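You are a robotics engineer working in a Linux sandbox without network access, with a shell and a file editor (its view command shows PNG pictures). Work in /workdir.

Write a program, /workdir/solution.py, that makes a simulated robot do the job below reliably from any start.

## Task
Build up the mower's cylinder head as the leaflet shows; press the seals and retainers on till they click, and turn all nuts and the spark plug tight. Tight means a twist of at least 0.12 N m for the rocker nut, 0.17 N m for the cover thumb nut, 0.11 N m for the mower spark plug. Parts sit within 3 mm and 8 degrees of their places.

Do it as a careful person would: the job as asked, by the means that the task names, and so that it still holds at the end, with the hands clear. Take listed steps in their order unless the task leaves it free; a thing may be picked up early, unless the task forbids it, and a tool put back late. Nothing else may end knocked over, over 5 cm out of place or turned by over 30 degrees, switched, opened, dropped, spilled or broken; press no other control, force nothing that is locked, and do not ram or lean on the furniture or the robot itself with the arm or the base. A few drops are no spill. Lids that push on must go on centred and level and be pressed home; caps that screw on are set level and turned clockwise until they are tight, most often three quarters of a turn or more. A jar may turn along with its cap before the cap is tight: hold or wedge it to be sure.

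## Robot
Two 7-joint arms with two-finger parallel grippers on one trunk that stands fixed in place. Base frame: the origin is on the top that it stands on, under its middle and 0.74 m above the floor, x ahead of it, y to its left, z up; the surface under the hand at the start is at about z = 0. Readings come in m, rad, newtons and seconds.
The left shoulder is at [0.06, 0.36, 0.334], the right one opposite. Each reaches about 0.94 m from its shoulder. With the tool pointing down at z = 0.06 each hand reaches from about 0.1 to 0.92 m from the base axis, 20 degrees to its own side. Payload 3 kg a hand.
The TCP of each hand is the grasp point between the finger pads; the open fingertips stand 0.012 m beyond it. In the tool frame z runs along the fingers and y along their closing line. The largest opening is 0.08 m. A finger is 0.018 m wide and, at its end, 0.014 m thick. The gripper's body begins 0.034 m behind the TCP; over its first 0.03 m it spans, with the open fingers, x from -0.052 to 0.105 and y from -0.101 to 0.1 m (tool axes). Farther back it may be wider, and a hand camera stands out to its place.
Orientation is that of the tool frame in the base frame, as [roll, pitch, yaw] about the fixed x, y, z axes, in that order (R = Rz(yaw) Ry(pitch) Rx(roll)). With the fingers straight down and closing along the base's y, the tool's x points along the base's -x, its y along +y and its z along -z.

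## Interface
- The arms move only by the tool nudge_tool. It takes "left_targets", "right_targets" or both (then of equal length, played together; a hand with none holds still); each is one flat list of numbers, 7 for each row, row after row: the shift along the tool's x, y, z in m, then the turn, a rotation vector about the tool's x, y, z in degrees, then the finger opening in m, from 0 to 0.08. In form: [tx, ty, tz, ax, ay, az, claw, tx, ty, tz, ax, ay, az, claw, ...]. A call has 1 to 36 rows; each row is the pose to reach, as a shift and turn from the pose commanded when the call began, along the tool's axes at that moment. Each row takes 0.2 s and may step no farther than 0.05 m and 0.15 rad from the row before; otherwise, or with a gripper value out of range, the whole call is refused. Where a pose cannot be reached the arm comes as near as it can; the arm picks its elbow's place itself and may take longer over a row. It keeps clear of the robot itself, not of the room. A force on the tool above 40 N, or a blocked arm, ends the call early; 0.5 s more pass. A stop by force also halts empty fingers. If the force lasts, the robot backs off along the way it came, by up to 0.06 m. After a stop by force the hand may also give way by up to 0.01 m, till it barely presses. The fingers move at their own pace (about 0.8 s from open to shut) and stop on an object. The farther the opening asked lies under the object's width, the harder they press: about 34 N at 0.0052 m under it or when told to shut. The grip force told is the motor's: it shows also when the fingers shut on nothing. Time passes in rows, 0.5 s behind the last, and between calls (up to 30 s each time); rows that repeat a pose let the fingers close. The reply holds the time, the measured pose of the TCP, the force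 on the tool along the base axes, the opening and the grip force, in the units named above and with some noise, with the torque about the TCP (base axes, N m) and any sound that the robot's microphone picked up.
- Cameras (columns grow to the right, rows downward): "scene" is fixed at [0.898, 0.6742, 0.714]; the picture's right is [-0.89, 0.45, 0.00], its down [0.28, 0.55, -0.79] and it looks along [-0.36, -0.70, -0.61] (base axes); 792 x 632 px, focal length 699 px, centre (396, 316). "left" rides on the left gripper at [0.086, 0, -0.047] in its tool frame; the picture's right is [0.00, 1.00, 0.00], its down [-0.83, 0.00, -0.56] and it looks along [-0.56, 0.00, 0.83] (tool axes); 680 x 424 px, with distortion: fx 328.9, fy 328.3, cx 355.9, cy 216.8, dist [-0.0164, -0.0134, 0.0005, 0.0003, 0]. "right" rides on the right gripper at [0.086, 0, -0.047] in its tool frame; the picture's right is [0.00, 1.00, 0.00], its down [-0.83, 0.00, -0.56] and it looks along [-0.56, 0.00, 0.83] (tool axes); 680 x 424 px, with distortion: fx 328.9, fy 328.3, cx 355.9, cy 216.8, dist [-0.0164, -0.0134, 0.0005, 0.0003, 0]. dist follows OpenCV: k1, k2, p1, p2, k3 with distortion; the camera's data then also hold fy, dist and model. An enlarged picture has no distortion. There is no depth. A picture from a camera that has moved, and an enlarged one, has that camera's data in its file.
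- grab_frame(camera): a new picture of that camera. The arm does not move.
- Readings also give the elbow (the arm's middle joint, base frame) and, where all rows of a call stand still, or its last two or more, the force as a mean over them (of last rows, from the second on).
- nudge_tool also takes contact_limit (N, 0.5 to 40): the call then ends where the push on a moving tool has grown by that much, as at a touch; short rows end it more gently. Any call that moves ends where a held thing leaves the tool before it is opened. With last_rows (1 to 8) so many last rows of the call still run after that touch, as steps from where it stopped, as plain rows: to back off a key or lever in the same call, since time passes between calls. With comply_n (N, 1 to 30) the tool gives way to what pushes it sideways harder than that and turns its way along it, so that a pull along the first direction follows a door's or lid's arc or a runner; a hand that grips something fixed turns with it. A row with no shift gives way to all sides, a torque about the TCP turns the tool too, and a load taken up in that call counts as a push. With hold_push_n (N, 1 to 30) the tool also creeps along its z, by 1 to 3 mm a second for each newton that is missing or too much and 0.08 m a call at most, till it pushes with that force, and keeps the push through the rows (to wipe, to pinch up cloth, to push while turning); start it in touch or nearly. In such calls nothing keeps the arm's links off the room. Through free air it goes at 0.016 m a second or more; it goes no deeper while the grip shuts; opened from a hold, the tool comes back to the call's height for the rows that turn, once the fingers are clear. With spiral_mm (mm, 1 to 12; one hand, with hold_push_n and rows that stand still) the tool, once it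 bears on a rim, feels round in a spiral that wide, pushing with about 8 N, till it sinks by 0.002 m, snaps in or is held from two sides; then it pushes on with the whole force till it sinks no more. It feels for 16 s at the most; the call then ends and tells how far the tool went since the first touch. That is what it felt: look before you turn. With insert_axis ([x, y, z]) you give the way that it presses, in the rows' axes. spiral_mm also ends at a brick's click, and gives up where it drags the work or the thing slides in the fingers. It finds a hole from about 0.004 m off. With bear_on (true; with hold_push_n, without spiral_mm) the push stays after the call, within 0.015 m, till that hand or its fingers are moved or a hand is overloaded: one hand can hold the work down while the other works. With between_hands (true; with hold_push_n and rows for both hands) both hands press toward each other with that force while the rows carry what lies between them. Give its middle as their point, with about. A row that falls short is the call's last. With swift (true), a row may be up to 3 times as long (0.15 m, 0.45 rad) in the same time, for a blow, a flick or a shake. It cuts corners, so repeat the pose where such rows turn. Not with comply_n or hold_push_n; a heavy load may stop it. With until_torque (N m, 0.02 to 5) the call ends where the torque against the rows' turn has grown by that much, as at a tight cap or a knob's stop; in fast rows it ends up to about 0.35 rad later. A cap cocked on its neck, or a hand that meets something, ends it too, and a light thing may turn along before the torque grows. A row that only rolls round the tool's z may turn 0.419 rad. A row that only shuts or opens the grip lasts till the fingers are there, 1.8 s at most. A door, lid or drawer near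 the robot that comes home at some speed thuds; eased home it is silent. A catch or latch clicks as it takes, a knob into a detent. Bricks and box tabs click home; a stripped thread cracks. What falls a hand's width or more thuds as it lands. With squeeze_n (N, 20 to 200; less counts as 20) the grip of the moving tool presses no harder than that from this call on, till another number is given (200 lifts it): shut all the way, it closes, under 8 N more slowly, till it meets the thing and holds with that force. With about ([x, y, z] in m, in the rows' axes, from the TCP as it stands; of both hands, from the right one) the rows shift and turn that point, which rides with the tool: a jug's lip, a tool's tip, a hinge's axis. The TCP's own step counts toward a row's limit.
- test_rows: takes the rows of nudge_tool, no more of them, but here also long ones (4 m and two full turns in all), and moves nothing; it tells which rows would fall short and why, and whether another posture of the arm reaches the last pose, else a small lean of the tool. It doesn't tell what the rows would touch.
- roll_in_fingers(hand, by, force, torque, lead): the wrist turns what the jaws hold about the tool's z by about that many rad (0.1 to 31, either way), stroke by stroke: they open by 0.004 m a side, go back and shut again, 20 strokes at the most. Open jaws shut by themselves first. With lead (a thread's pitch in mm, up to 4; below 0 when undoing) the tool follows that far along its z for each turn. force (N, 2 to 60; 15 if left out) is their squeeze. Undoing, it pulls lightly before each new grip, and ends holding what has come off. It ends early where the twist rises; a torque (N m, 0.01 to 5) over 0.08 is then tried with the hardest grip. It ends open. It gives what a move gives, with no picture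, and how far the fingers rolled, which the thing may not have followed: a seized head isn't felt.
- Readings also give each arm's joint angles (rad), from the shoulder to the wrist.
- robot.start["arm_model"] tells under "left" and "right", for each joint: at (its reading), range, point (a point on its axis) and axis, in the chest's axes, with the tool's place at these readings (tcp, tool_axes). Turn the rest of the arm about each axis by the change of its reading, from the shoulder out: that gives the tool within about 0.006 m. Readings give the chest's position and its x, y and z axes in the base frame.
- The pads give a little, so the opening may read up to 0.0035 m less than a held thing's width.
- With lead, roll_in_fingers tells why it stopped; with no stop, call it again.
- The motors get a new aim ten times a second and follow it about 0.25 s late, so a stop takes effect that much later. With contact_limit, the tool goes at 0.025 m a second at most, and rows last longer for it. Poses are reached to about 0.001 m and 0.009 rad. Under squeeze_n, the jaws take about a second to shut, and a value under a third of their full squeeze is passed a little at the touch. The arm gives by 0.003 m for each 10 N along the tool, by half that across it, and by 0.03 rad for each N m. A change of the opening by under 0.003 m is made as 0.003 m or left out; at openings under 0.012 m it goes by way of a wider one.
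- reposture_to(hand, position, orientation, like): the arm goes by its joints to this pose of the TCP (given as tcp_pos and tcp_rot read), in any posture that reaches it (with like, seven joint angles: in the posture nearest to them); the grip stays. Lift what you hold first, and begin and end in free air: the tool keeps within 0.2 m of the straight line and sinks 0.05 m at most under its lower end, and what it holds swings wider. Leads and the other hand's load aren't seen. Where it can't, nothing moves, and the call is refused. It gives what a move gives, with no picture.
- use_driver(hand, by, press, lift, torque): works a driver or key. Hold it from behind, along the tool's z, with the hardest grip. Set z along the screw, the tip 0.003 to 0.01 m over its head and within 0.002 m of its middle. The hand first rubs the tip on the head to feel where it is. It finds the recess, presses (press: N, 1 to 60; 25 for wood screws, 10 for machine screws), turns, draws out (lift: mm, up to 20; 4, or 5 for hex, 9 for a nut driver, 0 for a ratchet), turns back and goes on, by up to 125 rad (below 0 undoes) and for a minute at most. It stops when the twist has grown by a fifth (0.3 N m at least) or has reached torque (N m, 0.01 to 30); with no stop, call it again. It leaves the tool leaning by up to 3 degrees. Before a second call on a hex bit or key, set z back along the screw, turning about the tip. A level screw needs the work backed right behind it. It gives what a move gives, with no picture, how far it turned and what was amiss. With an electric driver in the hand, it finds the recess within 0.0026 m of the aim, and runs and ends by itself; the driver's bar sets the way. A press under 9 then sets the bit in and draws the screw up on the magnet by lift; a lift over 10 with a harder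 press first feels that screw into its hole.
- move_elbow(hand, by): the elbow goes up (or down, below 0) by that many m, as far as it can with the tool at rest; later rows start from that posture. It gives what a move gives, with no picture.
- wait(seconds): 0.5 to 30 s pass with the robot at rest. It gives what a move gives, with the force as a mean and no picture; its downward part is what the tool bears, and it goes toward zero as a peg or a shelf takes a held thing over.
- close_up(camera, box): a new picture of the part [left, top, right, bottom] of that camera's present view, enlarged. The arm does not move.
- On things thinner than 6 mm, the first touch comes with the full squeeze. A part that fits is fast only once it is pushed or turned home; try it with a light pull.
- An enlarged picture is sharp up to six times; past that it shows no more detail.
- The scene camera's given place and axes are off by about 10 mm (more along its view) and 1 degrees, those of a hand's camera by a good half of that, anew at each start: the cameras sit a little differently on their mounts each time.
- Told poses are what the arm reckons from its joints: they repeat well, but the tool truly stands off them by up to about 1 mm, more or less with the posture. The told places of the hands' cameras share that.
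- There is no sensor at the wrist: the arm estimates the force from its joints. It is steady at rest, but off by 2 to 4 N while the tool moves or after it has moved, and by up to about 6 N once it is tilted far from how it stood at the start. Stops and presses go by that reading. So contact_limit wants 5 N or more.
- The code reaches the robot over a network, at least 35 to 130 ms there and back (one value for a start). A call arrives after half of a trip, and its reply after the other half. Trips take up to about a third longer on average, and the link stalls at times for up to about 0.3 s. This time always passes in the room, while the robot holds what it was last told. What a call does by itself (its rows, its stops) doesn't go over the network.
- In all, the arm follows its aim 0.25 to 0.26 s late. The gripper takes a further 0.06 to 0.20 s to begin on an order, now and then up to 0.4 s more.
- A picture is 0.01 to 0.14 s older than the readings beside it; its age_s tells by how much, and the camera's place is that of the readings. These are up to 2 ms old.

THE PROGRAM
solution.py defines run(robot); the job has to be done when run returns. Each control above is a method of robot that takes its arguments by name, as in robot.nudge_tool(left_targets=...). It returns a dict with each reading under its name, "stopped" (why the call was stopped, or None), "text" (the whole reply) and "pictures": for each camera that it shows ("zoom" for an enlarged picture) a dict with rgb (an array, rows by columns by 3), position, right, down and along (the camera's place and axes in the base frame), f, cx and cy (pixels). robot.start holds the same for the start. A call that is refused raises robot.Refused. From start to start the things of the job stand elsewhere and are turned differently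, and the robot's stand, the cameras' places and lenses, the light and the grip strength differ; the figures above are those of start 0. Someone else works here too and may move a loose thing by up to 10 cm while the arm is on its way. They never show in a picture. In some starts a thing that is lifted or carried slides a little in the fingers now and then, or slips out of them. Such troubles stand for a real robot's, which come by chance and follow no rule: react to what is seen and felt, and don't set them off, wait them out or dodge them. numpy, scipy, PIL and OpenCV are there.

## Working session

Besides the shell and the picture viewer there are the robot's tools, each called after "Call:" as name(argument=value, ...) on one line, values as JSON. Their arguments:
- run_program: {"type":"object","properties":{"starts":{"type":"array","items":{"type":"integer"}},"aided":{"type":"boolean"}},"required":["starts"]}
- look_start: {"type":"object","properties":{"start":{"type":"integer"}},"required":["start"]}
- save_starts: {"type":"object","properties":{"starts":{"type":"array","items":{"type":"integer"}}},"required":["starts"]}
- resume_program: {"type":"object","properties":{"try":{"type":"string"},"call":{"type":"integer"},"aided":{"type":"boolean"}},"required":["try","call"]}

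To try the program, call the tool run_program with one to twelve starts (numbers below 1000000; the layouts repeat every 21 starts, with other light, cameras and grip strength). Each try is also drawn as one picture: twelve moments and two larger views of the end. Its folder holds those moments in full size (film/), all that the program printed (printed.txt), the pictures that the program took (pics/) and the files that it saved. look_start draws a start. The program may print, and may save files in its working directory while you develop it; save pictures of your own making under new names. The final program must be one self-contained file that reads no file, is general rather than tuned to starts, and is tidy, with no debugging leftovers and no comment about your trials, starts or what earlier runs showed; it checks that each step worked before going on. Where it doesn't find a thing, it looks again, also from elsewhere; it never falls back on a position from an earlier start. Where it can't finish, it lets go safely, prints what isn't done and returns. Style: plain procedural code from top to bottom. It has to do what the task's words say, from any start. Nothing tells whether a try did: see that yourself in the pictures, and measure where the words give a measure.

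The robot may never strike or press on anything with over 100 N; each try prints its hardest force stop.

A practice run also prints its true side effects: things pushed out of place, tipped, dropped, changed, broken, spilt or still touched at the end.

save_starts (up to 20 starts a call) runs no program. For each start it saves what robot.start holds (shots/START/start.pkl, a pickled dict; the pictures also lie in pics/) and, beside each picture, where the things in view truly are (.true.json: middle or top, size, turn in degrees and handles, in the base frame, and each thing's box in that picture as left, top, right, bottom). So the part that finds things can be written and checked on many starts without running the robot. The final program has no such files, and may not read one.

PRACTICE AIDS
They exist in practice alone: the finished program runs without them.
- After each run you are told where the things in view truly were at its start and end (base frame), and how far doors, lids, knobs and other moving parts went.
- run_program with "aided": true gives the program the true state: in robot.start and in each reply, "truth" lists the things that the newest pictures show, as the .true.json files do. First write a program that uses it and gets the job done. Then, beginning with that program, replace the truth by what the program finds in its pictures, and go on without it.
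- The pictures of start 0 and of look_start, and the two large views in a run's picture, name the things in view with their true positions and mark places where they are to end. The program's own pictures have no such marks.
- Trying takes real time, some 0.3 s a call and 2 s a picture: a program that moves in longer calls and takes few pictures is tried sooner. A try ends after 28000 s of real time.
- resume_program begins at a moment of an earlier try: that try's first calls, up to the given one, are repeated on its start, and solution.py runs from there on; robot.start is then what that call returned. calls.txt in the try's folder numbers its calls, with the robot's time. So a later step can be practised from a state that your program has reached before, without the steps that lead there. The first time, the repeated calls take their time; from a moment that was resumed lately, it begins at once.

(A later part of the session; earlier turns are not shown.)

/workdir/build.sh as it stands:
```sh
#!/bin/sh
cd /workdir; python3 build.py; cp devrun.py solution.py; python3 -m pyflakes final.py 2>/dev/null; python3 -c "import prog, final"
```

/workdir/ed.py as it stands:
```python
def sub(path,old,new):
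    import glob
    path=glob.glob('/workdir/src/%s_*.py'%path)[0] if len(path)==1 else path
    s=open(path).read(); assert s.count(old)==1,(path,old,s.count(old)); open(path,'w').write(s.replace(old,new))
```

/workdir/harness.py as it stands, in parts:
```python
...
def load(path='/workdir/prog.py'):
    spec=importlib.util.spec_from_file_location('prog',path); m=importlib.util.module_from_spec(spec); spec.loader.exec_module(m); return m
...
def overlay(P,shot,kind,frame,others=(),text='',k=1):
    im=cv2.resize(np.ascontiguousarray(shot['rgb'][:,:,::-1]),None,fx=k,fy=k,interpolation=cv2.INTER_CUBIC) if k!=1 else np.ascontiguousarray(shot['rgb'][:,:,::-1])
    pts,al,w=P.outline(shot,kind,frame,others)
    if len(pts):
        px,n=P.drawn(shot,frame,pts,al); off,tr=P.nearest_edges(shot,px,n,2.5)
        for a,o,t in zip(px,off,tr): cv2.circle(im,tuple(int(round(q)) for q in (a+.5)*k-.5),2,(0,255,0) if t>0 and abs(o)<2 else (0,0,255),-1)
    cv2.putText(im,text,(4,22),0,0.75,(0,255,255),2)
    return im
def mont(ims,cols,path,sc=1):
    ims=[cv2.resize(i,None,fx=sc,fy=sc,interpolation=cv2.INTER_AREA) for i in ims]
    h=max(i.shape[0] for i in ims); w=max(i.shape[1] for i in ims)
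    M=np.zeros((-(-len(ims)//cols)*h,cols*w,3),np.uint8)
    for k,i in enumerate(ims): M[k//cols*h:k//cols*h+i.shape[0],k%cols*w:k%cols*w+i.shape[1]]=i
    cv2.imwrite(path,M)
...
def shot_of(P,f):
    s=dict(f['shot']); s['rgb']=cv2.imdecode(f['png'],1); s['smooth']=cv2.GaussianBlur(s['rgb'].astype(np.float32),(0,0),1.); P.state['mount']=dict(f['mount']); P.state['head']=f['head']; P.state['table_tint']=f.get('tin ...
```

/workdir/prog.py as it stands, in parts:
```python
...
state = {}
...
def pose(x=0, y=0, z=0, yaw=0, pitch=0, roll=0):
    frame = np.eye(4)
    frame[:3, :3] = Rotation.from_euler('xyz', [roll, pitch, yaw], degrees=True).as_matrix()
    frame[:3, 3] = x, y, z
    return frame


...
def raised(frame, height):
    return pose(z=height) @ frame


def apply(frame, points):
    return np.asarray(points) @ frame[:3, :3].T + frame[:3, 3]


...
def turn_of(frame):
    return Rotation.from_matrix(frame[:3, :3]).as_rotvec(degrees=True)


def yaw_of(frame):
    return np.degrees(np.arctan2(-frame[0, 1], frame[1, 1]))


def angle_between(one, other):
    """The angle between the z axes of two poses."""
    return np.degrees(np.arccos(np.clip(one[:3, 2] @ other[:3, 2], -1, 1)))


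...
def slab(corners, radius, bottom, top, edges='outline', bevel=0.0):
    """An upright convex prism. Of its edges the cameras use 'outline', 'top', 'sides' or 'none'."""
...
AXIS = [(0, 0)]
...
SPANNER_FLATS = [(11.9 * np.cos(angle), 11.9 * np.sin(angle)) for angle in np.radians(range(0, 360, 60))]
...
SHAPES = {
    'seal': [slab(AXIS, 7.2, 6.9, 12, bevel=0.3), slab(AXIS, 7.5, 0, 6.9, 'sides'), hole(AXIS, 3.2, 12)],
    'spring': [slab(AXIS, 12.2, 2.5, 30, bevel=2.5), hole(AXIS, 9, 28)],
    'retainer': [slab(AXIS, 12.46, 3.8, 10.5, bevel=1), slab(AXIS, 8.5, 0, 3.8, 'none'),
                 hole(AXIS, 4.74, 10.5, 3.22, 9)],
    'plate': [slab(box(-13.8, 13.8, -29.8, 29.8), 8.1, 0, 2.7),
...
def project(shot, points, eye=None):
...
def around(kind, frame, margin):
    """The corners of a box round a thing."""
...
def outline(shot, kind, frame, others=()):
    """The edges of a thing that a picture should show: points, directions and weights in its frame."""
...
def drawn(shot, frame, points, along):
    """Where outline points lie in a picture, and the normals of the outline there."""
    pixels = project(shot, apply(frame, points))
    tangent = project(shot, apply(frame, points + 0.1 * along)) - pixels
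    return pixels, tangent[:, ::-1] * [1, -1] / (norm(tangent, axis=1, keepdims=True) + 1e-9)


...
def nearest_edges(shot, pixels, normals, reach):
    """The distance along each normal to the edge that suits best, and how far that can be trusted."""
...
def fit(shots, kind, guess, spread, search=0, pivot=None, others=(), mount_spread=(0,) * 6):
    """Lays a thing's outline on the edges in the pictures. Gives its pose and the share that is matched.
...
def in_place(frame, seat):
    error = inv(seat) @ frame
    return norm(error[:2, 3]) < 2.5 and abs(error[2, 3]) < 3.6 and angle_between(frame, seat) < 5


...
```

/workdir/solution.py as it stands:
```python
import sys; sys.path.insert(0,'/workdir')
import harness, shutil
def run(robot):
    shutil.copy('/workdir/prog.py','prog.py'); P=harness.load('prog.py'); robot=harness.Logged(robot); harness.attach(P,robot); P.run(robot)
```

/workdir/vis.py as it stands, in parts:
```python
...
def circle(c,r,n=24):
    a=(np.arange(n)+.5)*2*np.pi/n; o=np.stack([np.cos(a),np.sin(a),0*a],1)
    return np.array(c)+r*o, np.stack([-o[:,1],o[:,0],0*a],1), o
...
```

View /workdir/pics/a.png

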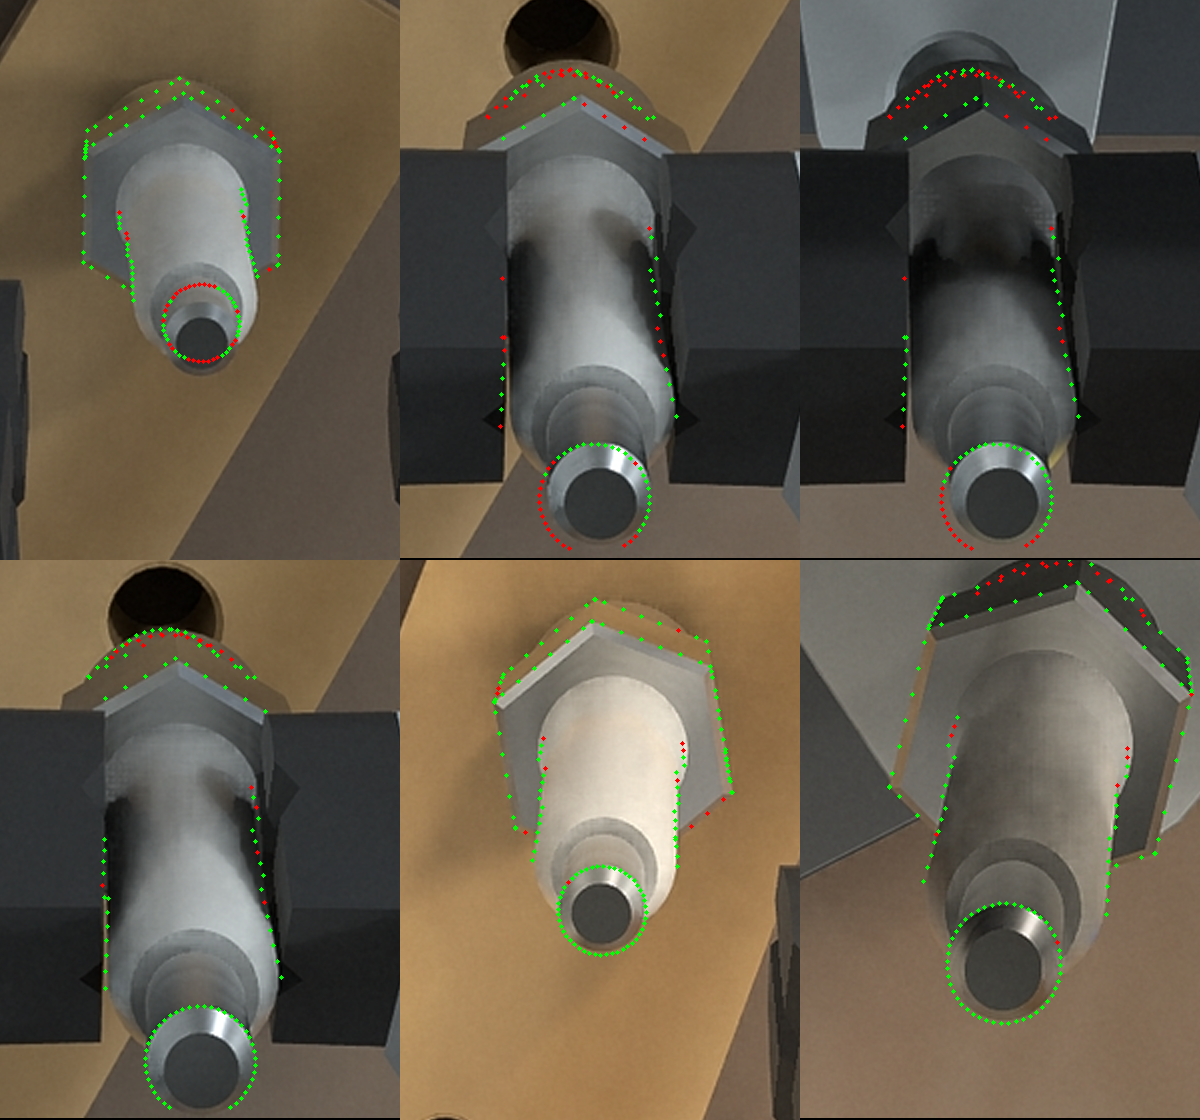

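```bash
cd /workdir; cat > t10.py <<'E'
import harness,sys,numpy as np,cv2,pickle
from numpy.linalg import inv
P=harness.load(); P.state.update(mount={},head={})
F=[f for f in pickle.load(open('F23.pkl','rb')) if f['kind']=='plug' and f['match']>.7 and f['shot']['call'] not in (681,623,683)]
S=[harness.shot_of(P,f) for f in F]
s=P.slab;A=P.AXIS
def model(q):
    hexa=[(q['hr']*np.cos(a),q['hr']*np.sin(a)) for a in np.radians(range(0,360,60))]
    return [s(hexa,0.1,q['hb'],q['ht'],'top'),s(hexa,0.1,q['hb'],q['ht']-.01,'outline'),s(A,q['tr'],62,q['tz'],'top'),s(A,q['dr'],q['tz'],q['dz'],'top'),s(A,q['sr'],55,q['sz'],'top'),s(A,q['cr'],q['cb'],q['hb']),s(A,7,0,12,'none'),s(A,q['br'],q['bz'],38),s(A,5.9,38,48,'sides'),s(A,q['ur'],48,58,'sides')]
q=dict(hr=11.9,hb=19.5,ht=29.5,tr=3.1,tz=68,dr=2.1,dz=69,sr=4.0,sz=62,cr=10,cb=12,br=6.6,bz=30.5,ur=5.5)
def score(fr):
    t=[]
    for f,sh,x in zip(F,S,fr):
        P.state['mount']=dict(f['mount'])
        p,a,w=P.outline(sh,'plug',x,f['others']); px,n=P.drawn(sh,x,p,a); off,tr=P.nearest_edges(sh,px,n,3)
        t.append((w*tr*np.exp(-.5*(off/1.2)**2)).sum()/w.sum())
    return np.mean(t)
fr=[f['guess'] if f['tag']=='in hand' else f['frame'] for f in F]
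for it in range(3):
    P.SHAPES['plug']=model(q); ms=[]
    for i,(f,sh) in enumerate(zip(F,S)):
        P.state['mount']=dict(f['mount']); fr[i],m=P.fit([sh],'plug',fr[i],(1,1,.15,.7,.7,3),2*(it==0),others=f['others']); ms.append(m)
    print(it,np.round(ms,2),score(fr))
    for k in q:
        best=(score(fr),q[k]); 
        for d in ((-.3,-.15,.15,.3) if k[1]=='r' else (-1.5,-.7,-.3,.3,.7,1.5)):
            P.SHAPES['plug']=model(dict(q,**{k:q[k]+d})); best=max(best,(score(fr),q[k]+d))
        q[k]=round(best[1],2); P.SHAPES['plug']=model(q)
    print(q,best[0])
ims=[]
for f,sh,x in zip(F,S,fr):
    P.state['mount']=dict(f['mount']); im=harness.overlay(P,sh,'plug',x,f['others'],'',2); px=P.project(sh,P.around('plug',x,2))*2; c=((px.max(0)+px.min(0))/2).astype(int); c[1]=np.clip(c[1],280,848-280); ims.append(im[c[1]-280:c[1]+280,c[0]-200:c[0]+200])
    print(f['dir'][-2:],f['shot']['call'],f['tag'],(x[:3,3]-f['guess'][:3,3]).round(1),P.turn_of(inv(f['guess'])@x).round(1), round(P.angle_between(x,np.eye(4)),1))
harness.mont(ims[:12],4,'pics/a.png',.8)
E
time python3 t10.py
```

```text
0 [0.9  0.82 0.62 0.61 0.88 0.86 0.8  0.71 0.83 0.86 0.76 0.74 0.74 0.8
 0.86 0.83 0.78 0.85 0.78 0.74 0.78 0.92 0.87 0.78 0.78] 0.7014019671348011
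{'hr': 11.9, 'hb': 20.2, 'ht': 29.8, 'tr': 2.95, 'tz': 68.3, 'dr': 2.1, 'dz': 69, 'sr': 4.0, 'sz': 61.3, 'cr': 10, 'cb': 11.7, 'br': 6.9, 'bz': 30.8, 'ur': 5.65} 0.765007022117754
1 [0.92 0.86 0.84 0.76 0.91 0.85 0.86 0.81 0.87 0.89 0.78 0.89 0.81 0.84
 0.93 0.84 0.81 0.93 0.8  0.88 0.86 0.95 0.89 0.9  0.84] 0.7999751249321573
{'hr': 11.9, 'hb': 19.9, 'ht': 30.1, 'tr': 2.95, 'tz': 68.3, 'dr': 2.1, 'dz': 69, 'sr': 4.0, 'sz': 61.3, 'cr': 10, 'cb': 11.4, 'br': 6.9, 'bz': 30.8, 'ur': 5.65} 0.8062975346754346
2 [0.93 0.85 0.85 0.73 0.9  0.84 0.86 0.81 0.86 0.9  0.77 0.85 0.82 0.84
 0.92 0.85 0.84 0.93 0.79 0.89 0.86 0.96 0.89 0.89 0.81] 0.8098241024600554
{'hr': 11.9, 'hb': 19.9, 'ht': 30.1, 'tr': 2.95, 'tz': 68.3, 'dr': 2.1, 'dz': 69, 'sr': 4.0, 'sz': 61.3, 'cr': 10, 'cb': 11.4, 'br': 6.9, 'bz': 30.8, 'ur': 5.65} 0.8098241024600554
15 512 above [-0.4 -1.2  0. ] [-0.1  0.1  0. ] 0.1
15 514 before [-0.7  0.1 -0. ] [ 0.7  1.3 -0.2] 0.0
15 519 in hand [-0.7  0.8 -0.1] [ 0.5  0.4 -1.6] 0.9
15 521 in hand [-1.   0.3 -0.1] [ 0.5  0.3 -1.7] 0.4
15 570 above [-1.1 -0.5  0. ] [-0.1  0.  -0.5] 0.1
15 572 before [-0.2  0.  -0. ] [ 0.  -0.  -0.3] 0.0
15 577 in hand [ 0.3  0.2 -0. ] [-0.1 -0.4 -0.1] 0.3
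15 579 in hand [ 0.1  0.3 -0. ] [-0.1 -0.3 -0.3] 0.4
15 625 seated [-0.  -0.2  0.9] [-0.  -0.2 -2.8] 0.2
t2 556 above [-1.  -0.5  0. ] [-0.1  0.1 -0. ] 0.1
t2 558 before [ 0. -0. -0.] [ 0.1 -0.   0.9] 0.0
t2 563 in hand [ 0.  -0.6 -0.1] [-0.2 -0.4  0.1] 0.3
t2 565 in hand [ 0.5 -0.4 -0. ] [-0.3 -0.4 -0.2] 0.7
t2 625 seated [ 0.  -0.9  0.6] [ 0.1  0.1 14.5] 0.1
t5 612 above [-0.8 -0.9  0.1] [0.  0.2 0.2] 0.2
t5 614 before [ 1.7 -0.5  0. ] [-0.2 -1.2 -0.1] 0.2
t5 621 in hand [ 1.4 -0.8 -0.1] [-1.1 -0.9 -0. ] 0.3
t5 672 above [-0.6 -1.8  0.1] [ 0.1  0.2 14.9] 0.2
t5 674 before [ 0.9 -0.7 -0. ] [ 0.1  0.  -0.4] 0.3
t5 679 in hand [ 1.1 -0.5 -0. ] [-0.7 -0.3  0.5] 0.4
t5 733 seated [ 1.  -0.2  1.5] [-0.   0.1 20.1] 0.1
t9 532 above [-0.4 -1.   0. ] [0.1 0.3 0.1] 0.3
t9 534 before [ 0.3  0.  -0. ] [ 0.  -0.1 -0. ] 0.1
t9 539 in hand [ 0.2 -0.6 -0. ] [-0.2  0.2 -0.1] 0.4
t9 587 seated [ 0.3 -0.4  0.4] [ -0.1   0.1 -10. ] 0.2
real	1m3.565s
user	1m3.656s
sys	0m0.144s
```

View /workdir/pics/a.png

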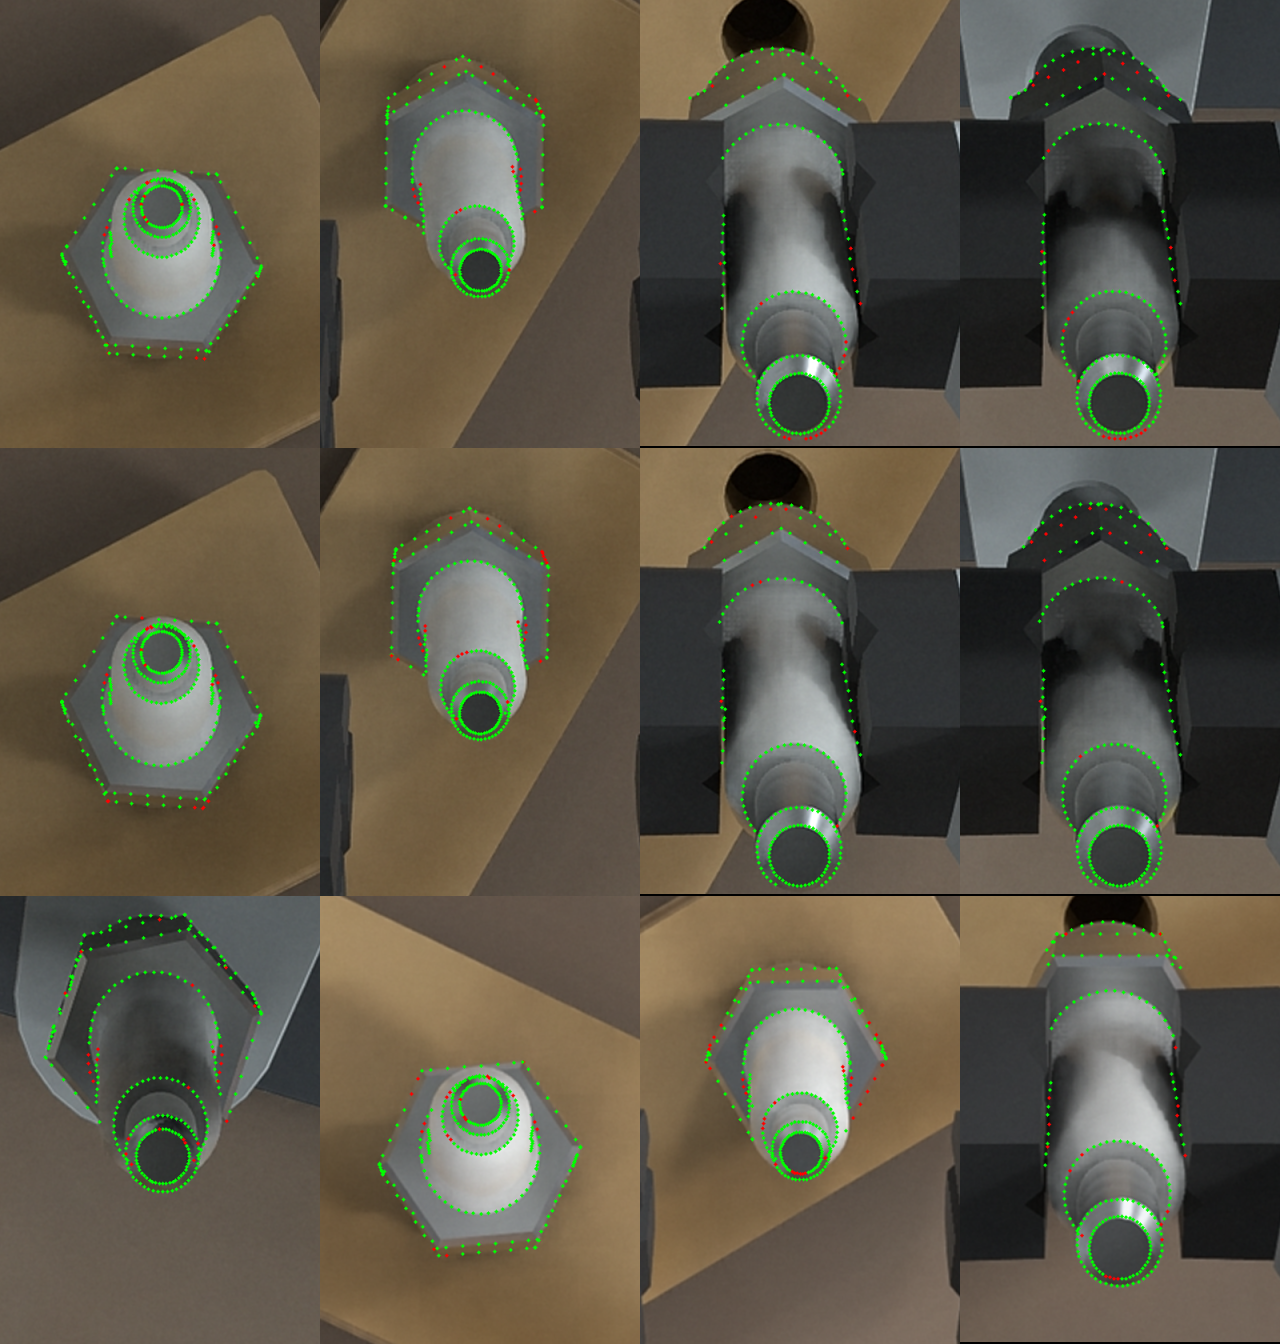

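```bash
cd /workdir; python3 - <<'E'
from ed import sub
sub('a',"""    'plug': [slab(SPANNER_FLATS, 0.1, 19.5, 29.5, 'top'), slab(AXIS, 3.1, 62, 68, bevel=1)]
    + [slab(AXIS, radius, bottom, top, 'sides') for radius, bottom, top in (
        (7, 0, 12), (9.5, 12, 19.5), (6.6, 29.5, 38), (5.9, 38, 48), (5.5, 48, 62))],
""","""    'plug': [slab(SPANNER_FLATS, 0.1, 19.9, 30.1, 'top')] + [slab(AXIS, *step) for step in (
        (7, 0, 11.4, 'sides'), (10, 11.4, 19.9), (6.9, 30.8, 38), (5.9, 38, 48, 'sides'), (5.65, 48, 58, 'sides'),
        (4, 58, 61.3, 'top'), (2.95, 61.3, 68.3, 'top'), (2.1, 68.3, 69, 'top'))],
""")
E
./build.sh; cat > t11.py <<'E'
import harness,sys,numpy as np,cv2,pickle
from numpy.linalg import inv
P=harness.load(); P.state.update(mount={},head={})
F=[f for f in pickle.load(open('F23.pkl','rb')) if f['kind']=='plug' and f['tag']=='in hand']
ims=[]
for f in F:
    if f['shot']['call'] not in(531,542,623,631,638,681): continue
    sh=harness.shot_of(P,f); pivot=sh['tool']@P.pose(z=6); R=[]
    for s in (0,3,6,9,12):
        x,m=P.fit([sh],'plug',P.raised(f['guess'],-s),(2,.5,2,.5,2,2),3,pivot,f['others']); R.append((m,s,x))
        print(f['shot']['call'],s,round(m,2),(x[:3,3]-f['guess'][:3,3]).round(1),P.turn_of(inv(f['guess'])@x).round(1))
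    ims.append(harness.overlay(P,sh,'plug',max(R,key=lambda r:r[0])[2],f['others'],str(f['shot']['call'])))
harness.mont(ims,3,'pics/a.png',.9)
E
python3 t11.py
```

```text
531 0 0.38 [ 3.6  1.6 -0.4] [-1.2 -1.8  1.3]
531 3 0.57 [-0.6  0.2 -3.8] [-0.5 -0.3 -0. ]
531 6 0.53 [-0.4  0.1 -6. ] [-0.   0.4 -0.4]
531 9 0.81 [ 0.9  0.7 -9.9] [-0.3 -0.6  0.4]
531 12 0.78 [  1.    0.7 -10.6] [-0.1 -0.5  0.4]
542 0 0.45 [-1.7 -0.  -1. ] [ 1.3  1.3 -0.6]
542 3 0.52 [-0.8 -0.2 -4.2] [-0.5  0.2 -0.6]
542 6 0.57 [-0.2  0.3 -6.4] [-0.1 -0.1  0.1]
542 9 0.81 [  0.9   0.5 -10.3] [-0.4 -0.5  0.1]
542 12 0.79 [  1.    0.6 -11.3] [-0.1 -0.3  0.2]
623 0 0.82 [1.  0.8 1. ] [-0.6 -1.2  0.9]
623 3 0.81 [ 2.   0.4 -2.1] [-0.6 -0.6  0.4]
623 6 0.64 [-0.9 -0.3 -5.3] [ 0.   0.4 -0.4]
623 9 0.47 [ 0.7  0.  -8.9] [-0.6  0.  -0.2]
623 12 0.44 [  1.1   0.6 -10.5] [-0.1 -0.6  0.6]
631 0 0.64 [ 0.5  1.6 -0.7] [ 0.4 -1.2  1.5]
631 3 0.57 [-2.6  1.4 -3.3] [ 0.  -1.1  1.2]
631 6 0.6 [-2.3  1.4 -5.3] [ 0.6 -0.9  1.1]
631 9 0.56 [-1.7  1.3 -9.4] [ 1.1 -0.   0.6]
631 12 0.57 [ -1.4   1.2 -11.2] [1.4 0.1 0.6]
638 0 0.55 [-2.4  1.3 -0.2] [ 1.2 -0.6  1.2]
638 3 0.56 [-1.5  1.1 -3.7] [ 0.7 -0.6  1. ]
638 6 0.57 [-1.3  1.2 -4.9] [-0.2 -1.   0.9]
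638 9 0.54 [-0.7  1.2 -8. ] [-0.1 -0.8  0.8]
638 12 0.47 [ -0.1   1.1 -11.2] [ 0.4 -0.1  0.4]
681 0 0.85 [ 1.3  0.4 -0.2] [-0.7 -0.3  0.2]
681 3 0.79 [ 1.5  0.4 -1.3] [-0.3 -0.3  0.2]
681 6 0.63 [ 2.1  0.3 -3.6] [-0.3 -0.2  0.3]
681 9 0.48 [ 0.2 -0.2 -7.8] [-0.3  0.2 -0.4]
681 12 0.48 [  2.4   0.5 -10.8] [-2.1 -0.9  0.5]
```

```bash
cd /workdir; cat > t12.py <<'E'
import harness,sys,numpy as np,cv2,pickle,time
from numpy.linalg import inv,norm
from multiprocessing import Pool
P=harness.load(); P.state.update(mount={},head={})
F=[f for f in pickle.load(open('F23.pkl','rb')) if f['tag']=='in hand' and f['kind'] not in('pushrod',) and not(f['kind']=='plug' and f['shot']['call'] in(531,542,631,638,623))]
def inhand(shot,kind,guess,others):
    pivot=shot['tool']@P.pose(z=6)
    spread=np.array([0.5,0.5,1,0.5,1.5,1.5*(kind in P.TURNED or kind=='plug')])
    R=[P.fit([shot],kind,guess,spread,1.5,pivot,others)]
    for s in (3,6,9,12): R.append(P.fit([shot],kind,P.raised(guess,-s),spread*[1,1,1.5,1,1,1],1.5,pivot,others))
    return R
def one(f):
    sh=harness.shot_of(P,f); out=[]
    for s in (0,2,4.5,7.5):
        R=inhand(sh,f['kind'],P.raised(f['guess'],s),f['others'])
        out.append([(m,*(x[:3,3]-f['guess'][:3,3]),P.angle_between(x,f['guess'])) for x,m in R])
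    return f['kind'],f['dir'][-2:],f['shot']['call'],np.array(out)
if __name__=='__main__':
    cv2.setNumThreads(1)
    with Pool(4) as p: R=p.map(one,F)
    pickle.dump(R,open('R12.pkl','wb'))
E
time python3 t12.py; cat > t13.py <<'E'
import pickle,numpy as np
from numpy.linalg import norm
R=pickle.load(open('R12.pkl','rb'))
for margin in (.06,.1):
  print('margin',margin)
  for k in dict.fromkeys(r[0] for r in R):
    line=f'{k:11s}'
    for i in range(4):
        E=[]
        for r in R:
            if r[0]!=k: continue
            a=r[3][i]; j=np.argmax(a[:,0]+margin*(np.arange(5)==0)); E.append(a[j])
        E=np.array(E); line+=f' | m{E[:,0].min():.2f} xy{np.median(norm(E[:,1:3],axis=1)):.1f}/{norm(E[:,1:3],axis=1).max():.1f} z{np.median(abs(E[:,3])):.1f}/{abs(E[:,3]).max():.1f}'
    print(line)
E
python3 t13.py
```

```text
margin 0.06
seal        | m0.82 xy0.2/0.4 z0.3/0.8 | m0.84 xy0.2/0.3 z0.5/1.1 | m0.86 xy0.2/0.4 z0.3/0.9 | m0.86 xy0.2/0.4 z0.3/0.9
spring      | m0.61 xy0.5/1.6 z0.6/1.9 | m0.63 xy0.4/1.1 z1.0/2.6 | m0.61 xy0.5/1.0 z1.0/5.9 | m0.61 xy0.4/1.0 z1.7/9.2
retainer    | m0.69 xy0.5/0.7 z0.1/0.8 | m0.71 xy0.3/0.5 z0.1/0.7 | m0.71 xy0.5/0.6 z0.1/0.7 | m0.71 xy0.5/0.6 z0.1/0.7
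plate       | m0.78 xy0.6/0.8 z0.3/1.1 | m0.76 xy0.6/0.9 z0.5/1.2 | m0.78 xy0.7/0.7 z0.3/1.2 | m0.78 xy0.7/0.7 z0.3/1.2
rocker      | m0.86 xy0.3/0.5 z0.2/0.5 | m0.88 xy0.2/0.4 z0.2/0.4 | m0.87 xy0.3/0.5 z0.2/0.6 | m0.87 xy0.3/0.5 z0.2/0.6
rocker nut  | m0.60 xy0.2/0.3 z0.5/1.7 | m0.60 xy0.2/0.6 z0.5/1.8 | m0.60 xy0.2/0.6 z0.5/1.8 | m0.60 xy0.2/0.6 z0.5/1.8
gasket      | m0.85 xy0.4/0.7 z0.4/1.3 | m0.82 xy0.4/0.7 z0.2/1.1 | m0.85 xy0.4/0.6 z0.5/1.3 | m0.85 xy0.4/0.6 z0.6/1.3
cover       | m0.87 xy0.3/0.8 z0.1/0.3 | m0.87 xy0.3/0.7 z0.1/0.4 | m0.87 xy0.3/0.7 z0.2/0.4 | m0.87 xy0.3/0.7 z0.1/0.2
thumb nut   | m0.66 xy0.5/0.7 z0.3/0.8 | m0.73 xy0.5/1.1 z0.6/0.9 | m0.72 xy0.5/0.8 z0.5/0.9 | m0.72 xy0.4/0.8 z0.4/0.9
plug        | m0.81 xy0.6/1.6 z0.2/0.9 | m0.82 xy0.7/1.5 z1.5/2.9 | m0.80 xy0.6/1.4 z1.7/3.8 | m0.80 xy0.6/1.9 z1.1/3.6
margin 0.1
seal        | m0.82 xy0.2/0.4 z0.3/0.8 | m0.84 xy0.2/0.3 z0.5/1.1 | m0.86 xy0.2/0.4 z0.3/0.9 | m0.86 xy0.2/0.4 z0.3/0.9
spring      | m0.61 xy0.5/1.6 z0.6/1.9 | m0.61 xy0.4/1.1 z1.7/2.8 | m0.61 xy0.4/1.0 z2.3/5.9 | m0.60 xy0.4/1.0 z2.1/9.2
retainer    | m0.69 xy0.5/0.7 z0.1/0.8 | m0.71 xy0.3/0.5 z0.1/0.7 | m0.71 xy0.5/0.6 z0.1/0.7 | m0.71 xy0.5/0.6 z0.1/0.7
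plate       | m0.78 xy0.6/0.8 z0.3/1.1 | m0.76 xy0.6/0.9 z0.5/1.2 | m0.78 xy0.7/0.7 z0.3/1.2 | m0.78 xy0.7/0.7 z0.3/1.2
rocker      | m0.86 xy0.3/0.5 z0.2/0.5 | m0.81 xy0.2/0.4 z0.2/0.4 | m0.82 xy0.3/0.5 z0.2/3.6 | m0.87 xy0.3/0.5 z0.2/0.6
rocker nut  | m0.60 xy0.2/0.3 z0.5/1.7 | m0.54 xy0.2/0.6 z0.5/1.8 | m0.60 xy0.2/0.6 z0.5/1.8 | m0.60 xy0.2/0.6 z0.5/1.8
gasket      | m0.85 xy0.4/0.7 z0.4/1.3 | m0.82 xy0.4/0.7 z0.2/1.1 | m0.85 xy0.4/0.6 z0.5/1.3 | m0.85 xy0.4/0.6 z0.6/1.3
cover       | m0.87 xy0.3/0.8 z0.1/0.3 | m0.87 xy0.3/0.7 z0.1/0.4 | m0.87 xy0.3/0.7 z0.2/0.4 | m0.87 xy0.3/0.7 z0.1/0.2
thumb nut   | m0.66 xy0.5/0.7 z0.3/0.8 | m0.73 xy0.5/1.1 z0.6/0.9 | m0.72 xy0.5/0.8 z0.5/0.9 | m0.72 xy0.4/0.8 z0.4/0.9
plug        | m0.81 xy0.6/1.6 z0.2/0.9 | m0.76 xy0.5/1.3 z1.2/2.0 | m0.80 xy0.6/1.4 z1.7/3.8 | m0.71 xy0.7/1.5 z3.1/6.9
real	0m50.677s
user	1m38.288s
sys	0m0.475s
```

```bash
cd /workdir; cat > t14.py <<'E'
import harness,sys,numpy as np,cv2,pickle
from numpy.linalg import inv
P=harness.load(); P.state.update(mount={},head={})
F=[f for f in pickle.load(open('F23.pkl','rb')) if f['kind']=='pushrod' and f['dir'][-2:] in('15','t5')]
ims=[]
for f in F[:5]+F[10:15]:
    sh=harness.shot_of(P,f); x=f['guess'] if f['tag']=='seated' else f['frame']; im=harness.overlay(P,sh,'pushrod',x,f['others'],'',3)
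    c=(P.project(sh,P.apply(x,[0,0,88]))*3).astype(int); im=np.pad(im,((200,200),(200,200),(0,0))); im=im[c[1]:c[1]+400,c[0]+40:c[0]+360].copy(); cv2.putText(im,f['tag'],(4,22),0,.75,(0,255,255),2); ims.append(im)
harness.mont(ims,5,'pics/a.png',1)
E
python3 t14.py
```

```text
(no output)
```

View /workdir/pics/a.png

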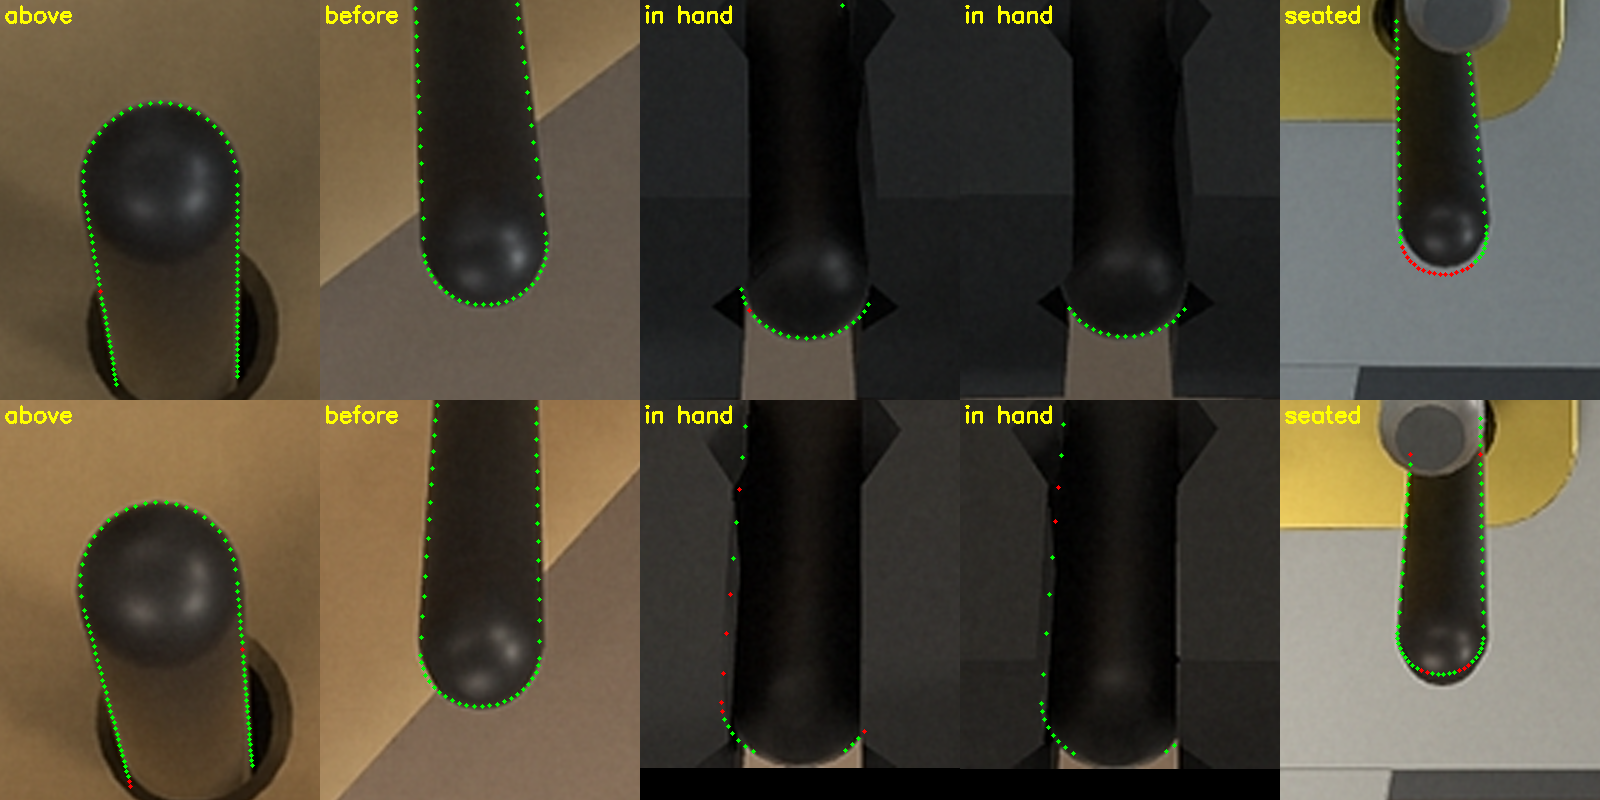

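```bash
cd /workdir; python3 - <<'E'
from ed import sub
sub('a',"[slab(AXIS, 3, 0, 94, bevel=1)]","[slab(AXIS, 3.08, 0, 94, bevel=1.6)]")
E
./build.sh; cat > t15.py <<'E'
import harness,sys,numpy as np,cv2,pickle,time
from numpy.linalg import inv,norm
from multiprocessing import Pool
P=harness.load(); P.state.update(mount={},head={})
F=[f for f in pickle.load(open('F23.pkl','rb')) if f['tag']=='seated' and f['match']>.5]
def one(f):
    sh=harness.shot_of(P,f); out=[]; k=f['kind']
    for zs,low in ((3,0),(1.5,0),(1.5,5),(3,5)):
        seat=P.raised(f['guess'],-low); g=seat@P.pose(yaw=P.yaw_of(inv(f['guess'])@f['frame'])*(k=='plug'))
        x,m=P.fit([sh],k,g,(.7,.7,zs,2,2,8 if k=='plug' else 3*(k in P.TURNED)),4,others=f['others']); e=inv(seat)@x
        out.append((m,norm(e[:2,3]),e[2,3],P.angle_between(x,seat),m>.5 and P.in_place(x,seat)))
    return k,np.array(out)
if __name__=='__main__':
    cv2.setNumThreads(1)
    with Pool(4) as p: R=p.map(one,F)
    for k in dict.fromkeys(r[0] for r in R):
        A=np.array([r[1] for r in R if r[0]==k])
        print(f'{k:11s}',' | '.join(f'm{a[:,0].min():.2f} xy{a[:,1].max():.1f} z{a[:,2].min():.1f}..{a[:,2].max():.1f} t{a[:,3].max():.1f} {int(a[:,4].sum())}/{len(a)}' for a in A.transpose(1,0,2)))
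E
python3 t15.py
```

```text
seal        m0.84 xy0.4 z-0.3..-0.0 t1.8 8/8 | m0.83 xy0.3 z-0.3..-0.0 t1.8 8/8 | m0.88 xy0.8 z3.8..4.1 t1.7 0/8 | m0.86 xy0.5 z4.4..4.7 t1.8 0/8
spring      m0.82 xy0.9 z-0.8..1.2 t0.8 8/8 | m0.82 xy0.8 z-0.7..1.0 t0.8 8/8 | m0.84 xy1.2 z3.4..5.0 t1.4 3/8 | m0.84 xy1.0 z4.0..5.8 t0.6 0/8
retainer    m0.86 xy0.4 z0.7..1.1 t0.9 8/8 | m0.86 xy0.4 z0.6..1.0 t0.9 8/8 | m0.86 xy0.9 z4.5..5.5 t1.3 0/8 | m0.86 xy0.4 z5.5..5.9 t0.9 0/8
plate       m0.81 xy1.3 z-0.2..1.4 t1.6 4/4 | m0.81 xy1.2 z-0.2..1.3 t1.6 4/4 | m0.87 xy1.1 z4.1..5.6 t0.9 0/4 | m0.82 xy1.2 z4.7..6.2 t0.9 0/4
pushrod     m0.95 xy0.5 z-0.5..2.2 t0.6 8/8 | m0.94 xy0.6 z-0.2..0.9 t0.5 8/8 | m0.82 xy0.4 z1.1..1.6 t2.3 8/8 | m0.94 xy0.4 z2.5..4.8 t1.5 3/8
rocker      m0.94 xy0.8 z-0.3..0.7 t1.3 8/8 | m0.94 xy0.8 z-0.3..0.7 t1.3 8/8 | m0.95 xy1.2 z4.2..5.2 t1.0 0/8 | m0.94 xy0.9 z4.5..5.6 t1.2 0/8
rocker nut  m0.87 xy0.3 z-0.1..1.3 t1.2 8/8 | m0.87 xy0.3 z-0.1..1.1 t1.3 8/8 | m0.84 xy1.0 z4.0..5.4 t1.4 0/8 | m0.86 xy0.3 z4.7..6.1 t1.3 0/8
gasket      m0.87 xy1.2 z0.7..2.7 t2.2 4/4 | m0.87 xy1.2 z0.7..2.6 t2.3 4/4 | m0.86 xy1.2 z1.8..2.5 t3.2 4/4 | m0.82 xy1.3 z2.4..5.6 t2.7 3/4
cover       m0.83 xy1.1 z-0.5..-0.2 t0.3 4/4 | m0.83 xy1.1 z-0.5..-0.2 t0.3 4/4 | m0.81 xy1.1 z4.1..4.3 t0.4 0/4 | m0.83 xy1.1 z4.3..4.7 t0.3 0/4
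thumb nut   m0.72 xy0.7 z0.7..1.9 t0.9 8/8 | m0.72 xy0.6 z0.6..1.5 t0.8 8/8 | m0.56 xy0.9 z3.6..5.2 t1.5 0/8 | m0.70 xy0.6 z5.1..6.4 t0.8 0/8
plug        m0.83 xy1.1 z0.1..1.1 t0.2 4/4 | m0.83 xy1.1 z0.1..1.0 t0.3 4/4 | m0.73 xy1.0 z1.4..3.7 t1.2 3/4 | m0.75 xy1.1 z2.2..5.9 t1.0 1/4
```

```bash
cd /workdir; cat > crop.py <<'E'
import harness,sys,numpy as np,cv2,pickle
P=harness.load(); P.state.update(mount={},head={})
def crop(f,frame=None,size=320,raw=False,kind=None):
    kind=kind or f['kind']; sh=harness.shot_of(P,f); x=f['frame'] if frame is None else frame
    px=P.project(sh,P.around(kind,x,1)); c=(px.max(0)+px.min(0))/2; h=(px.max(0)-px.min(0)).max()/2; k=size/2/h
    im=cv2.warpAffine(np.ascontiguousarray(sh['rgb'][:,:,::-1]),np.array([[k,0,size/2-c[0]*k],[0,k,size/2-c[1]*k]]),(size,size),flags=cv2.INTER_CUBIC)
    if not raw:
        p,a,w=P.outline(sh,kind,x,f['others'])
        if len(p):
            q,n=P.drawn(sh,x,p,a); off,tr=P.nearest_edges(sh,q,n,2.5)
            for a,o,t in zip(q,off,tr): cv2.circle(im,tuple(int(round(v)) for v in (a-c)*k+size/2),1,(0,255,0) if t>0 and abs(o)<2 else (0,0,255),-1)
    cv2.putText(im,f"{f['shot']['call']} {f['tag']} {f['match']:.2f}",(4,18),0,.55,(0,255,255),1); return im
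if __name__=='__main__':
    F=pickle.load(open('F23.pkl','rb'))
    harness.mont([crop(f) for f in F if f['kind']==sys.argv[1] and f['tag'] in sys.argv[2:]][:15],5,'pics/a.png')
E
python3 crop.py 'thumb nut' above before
```

```text
(no output)
```

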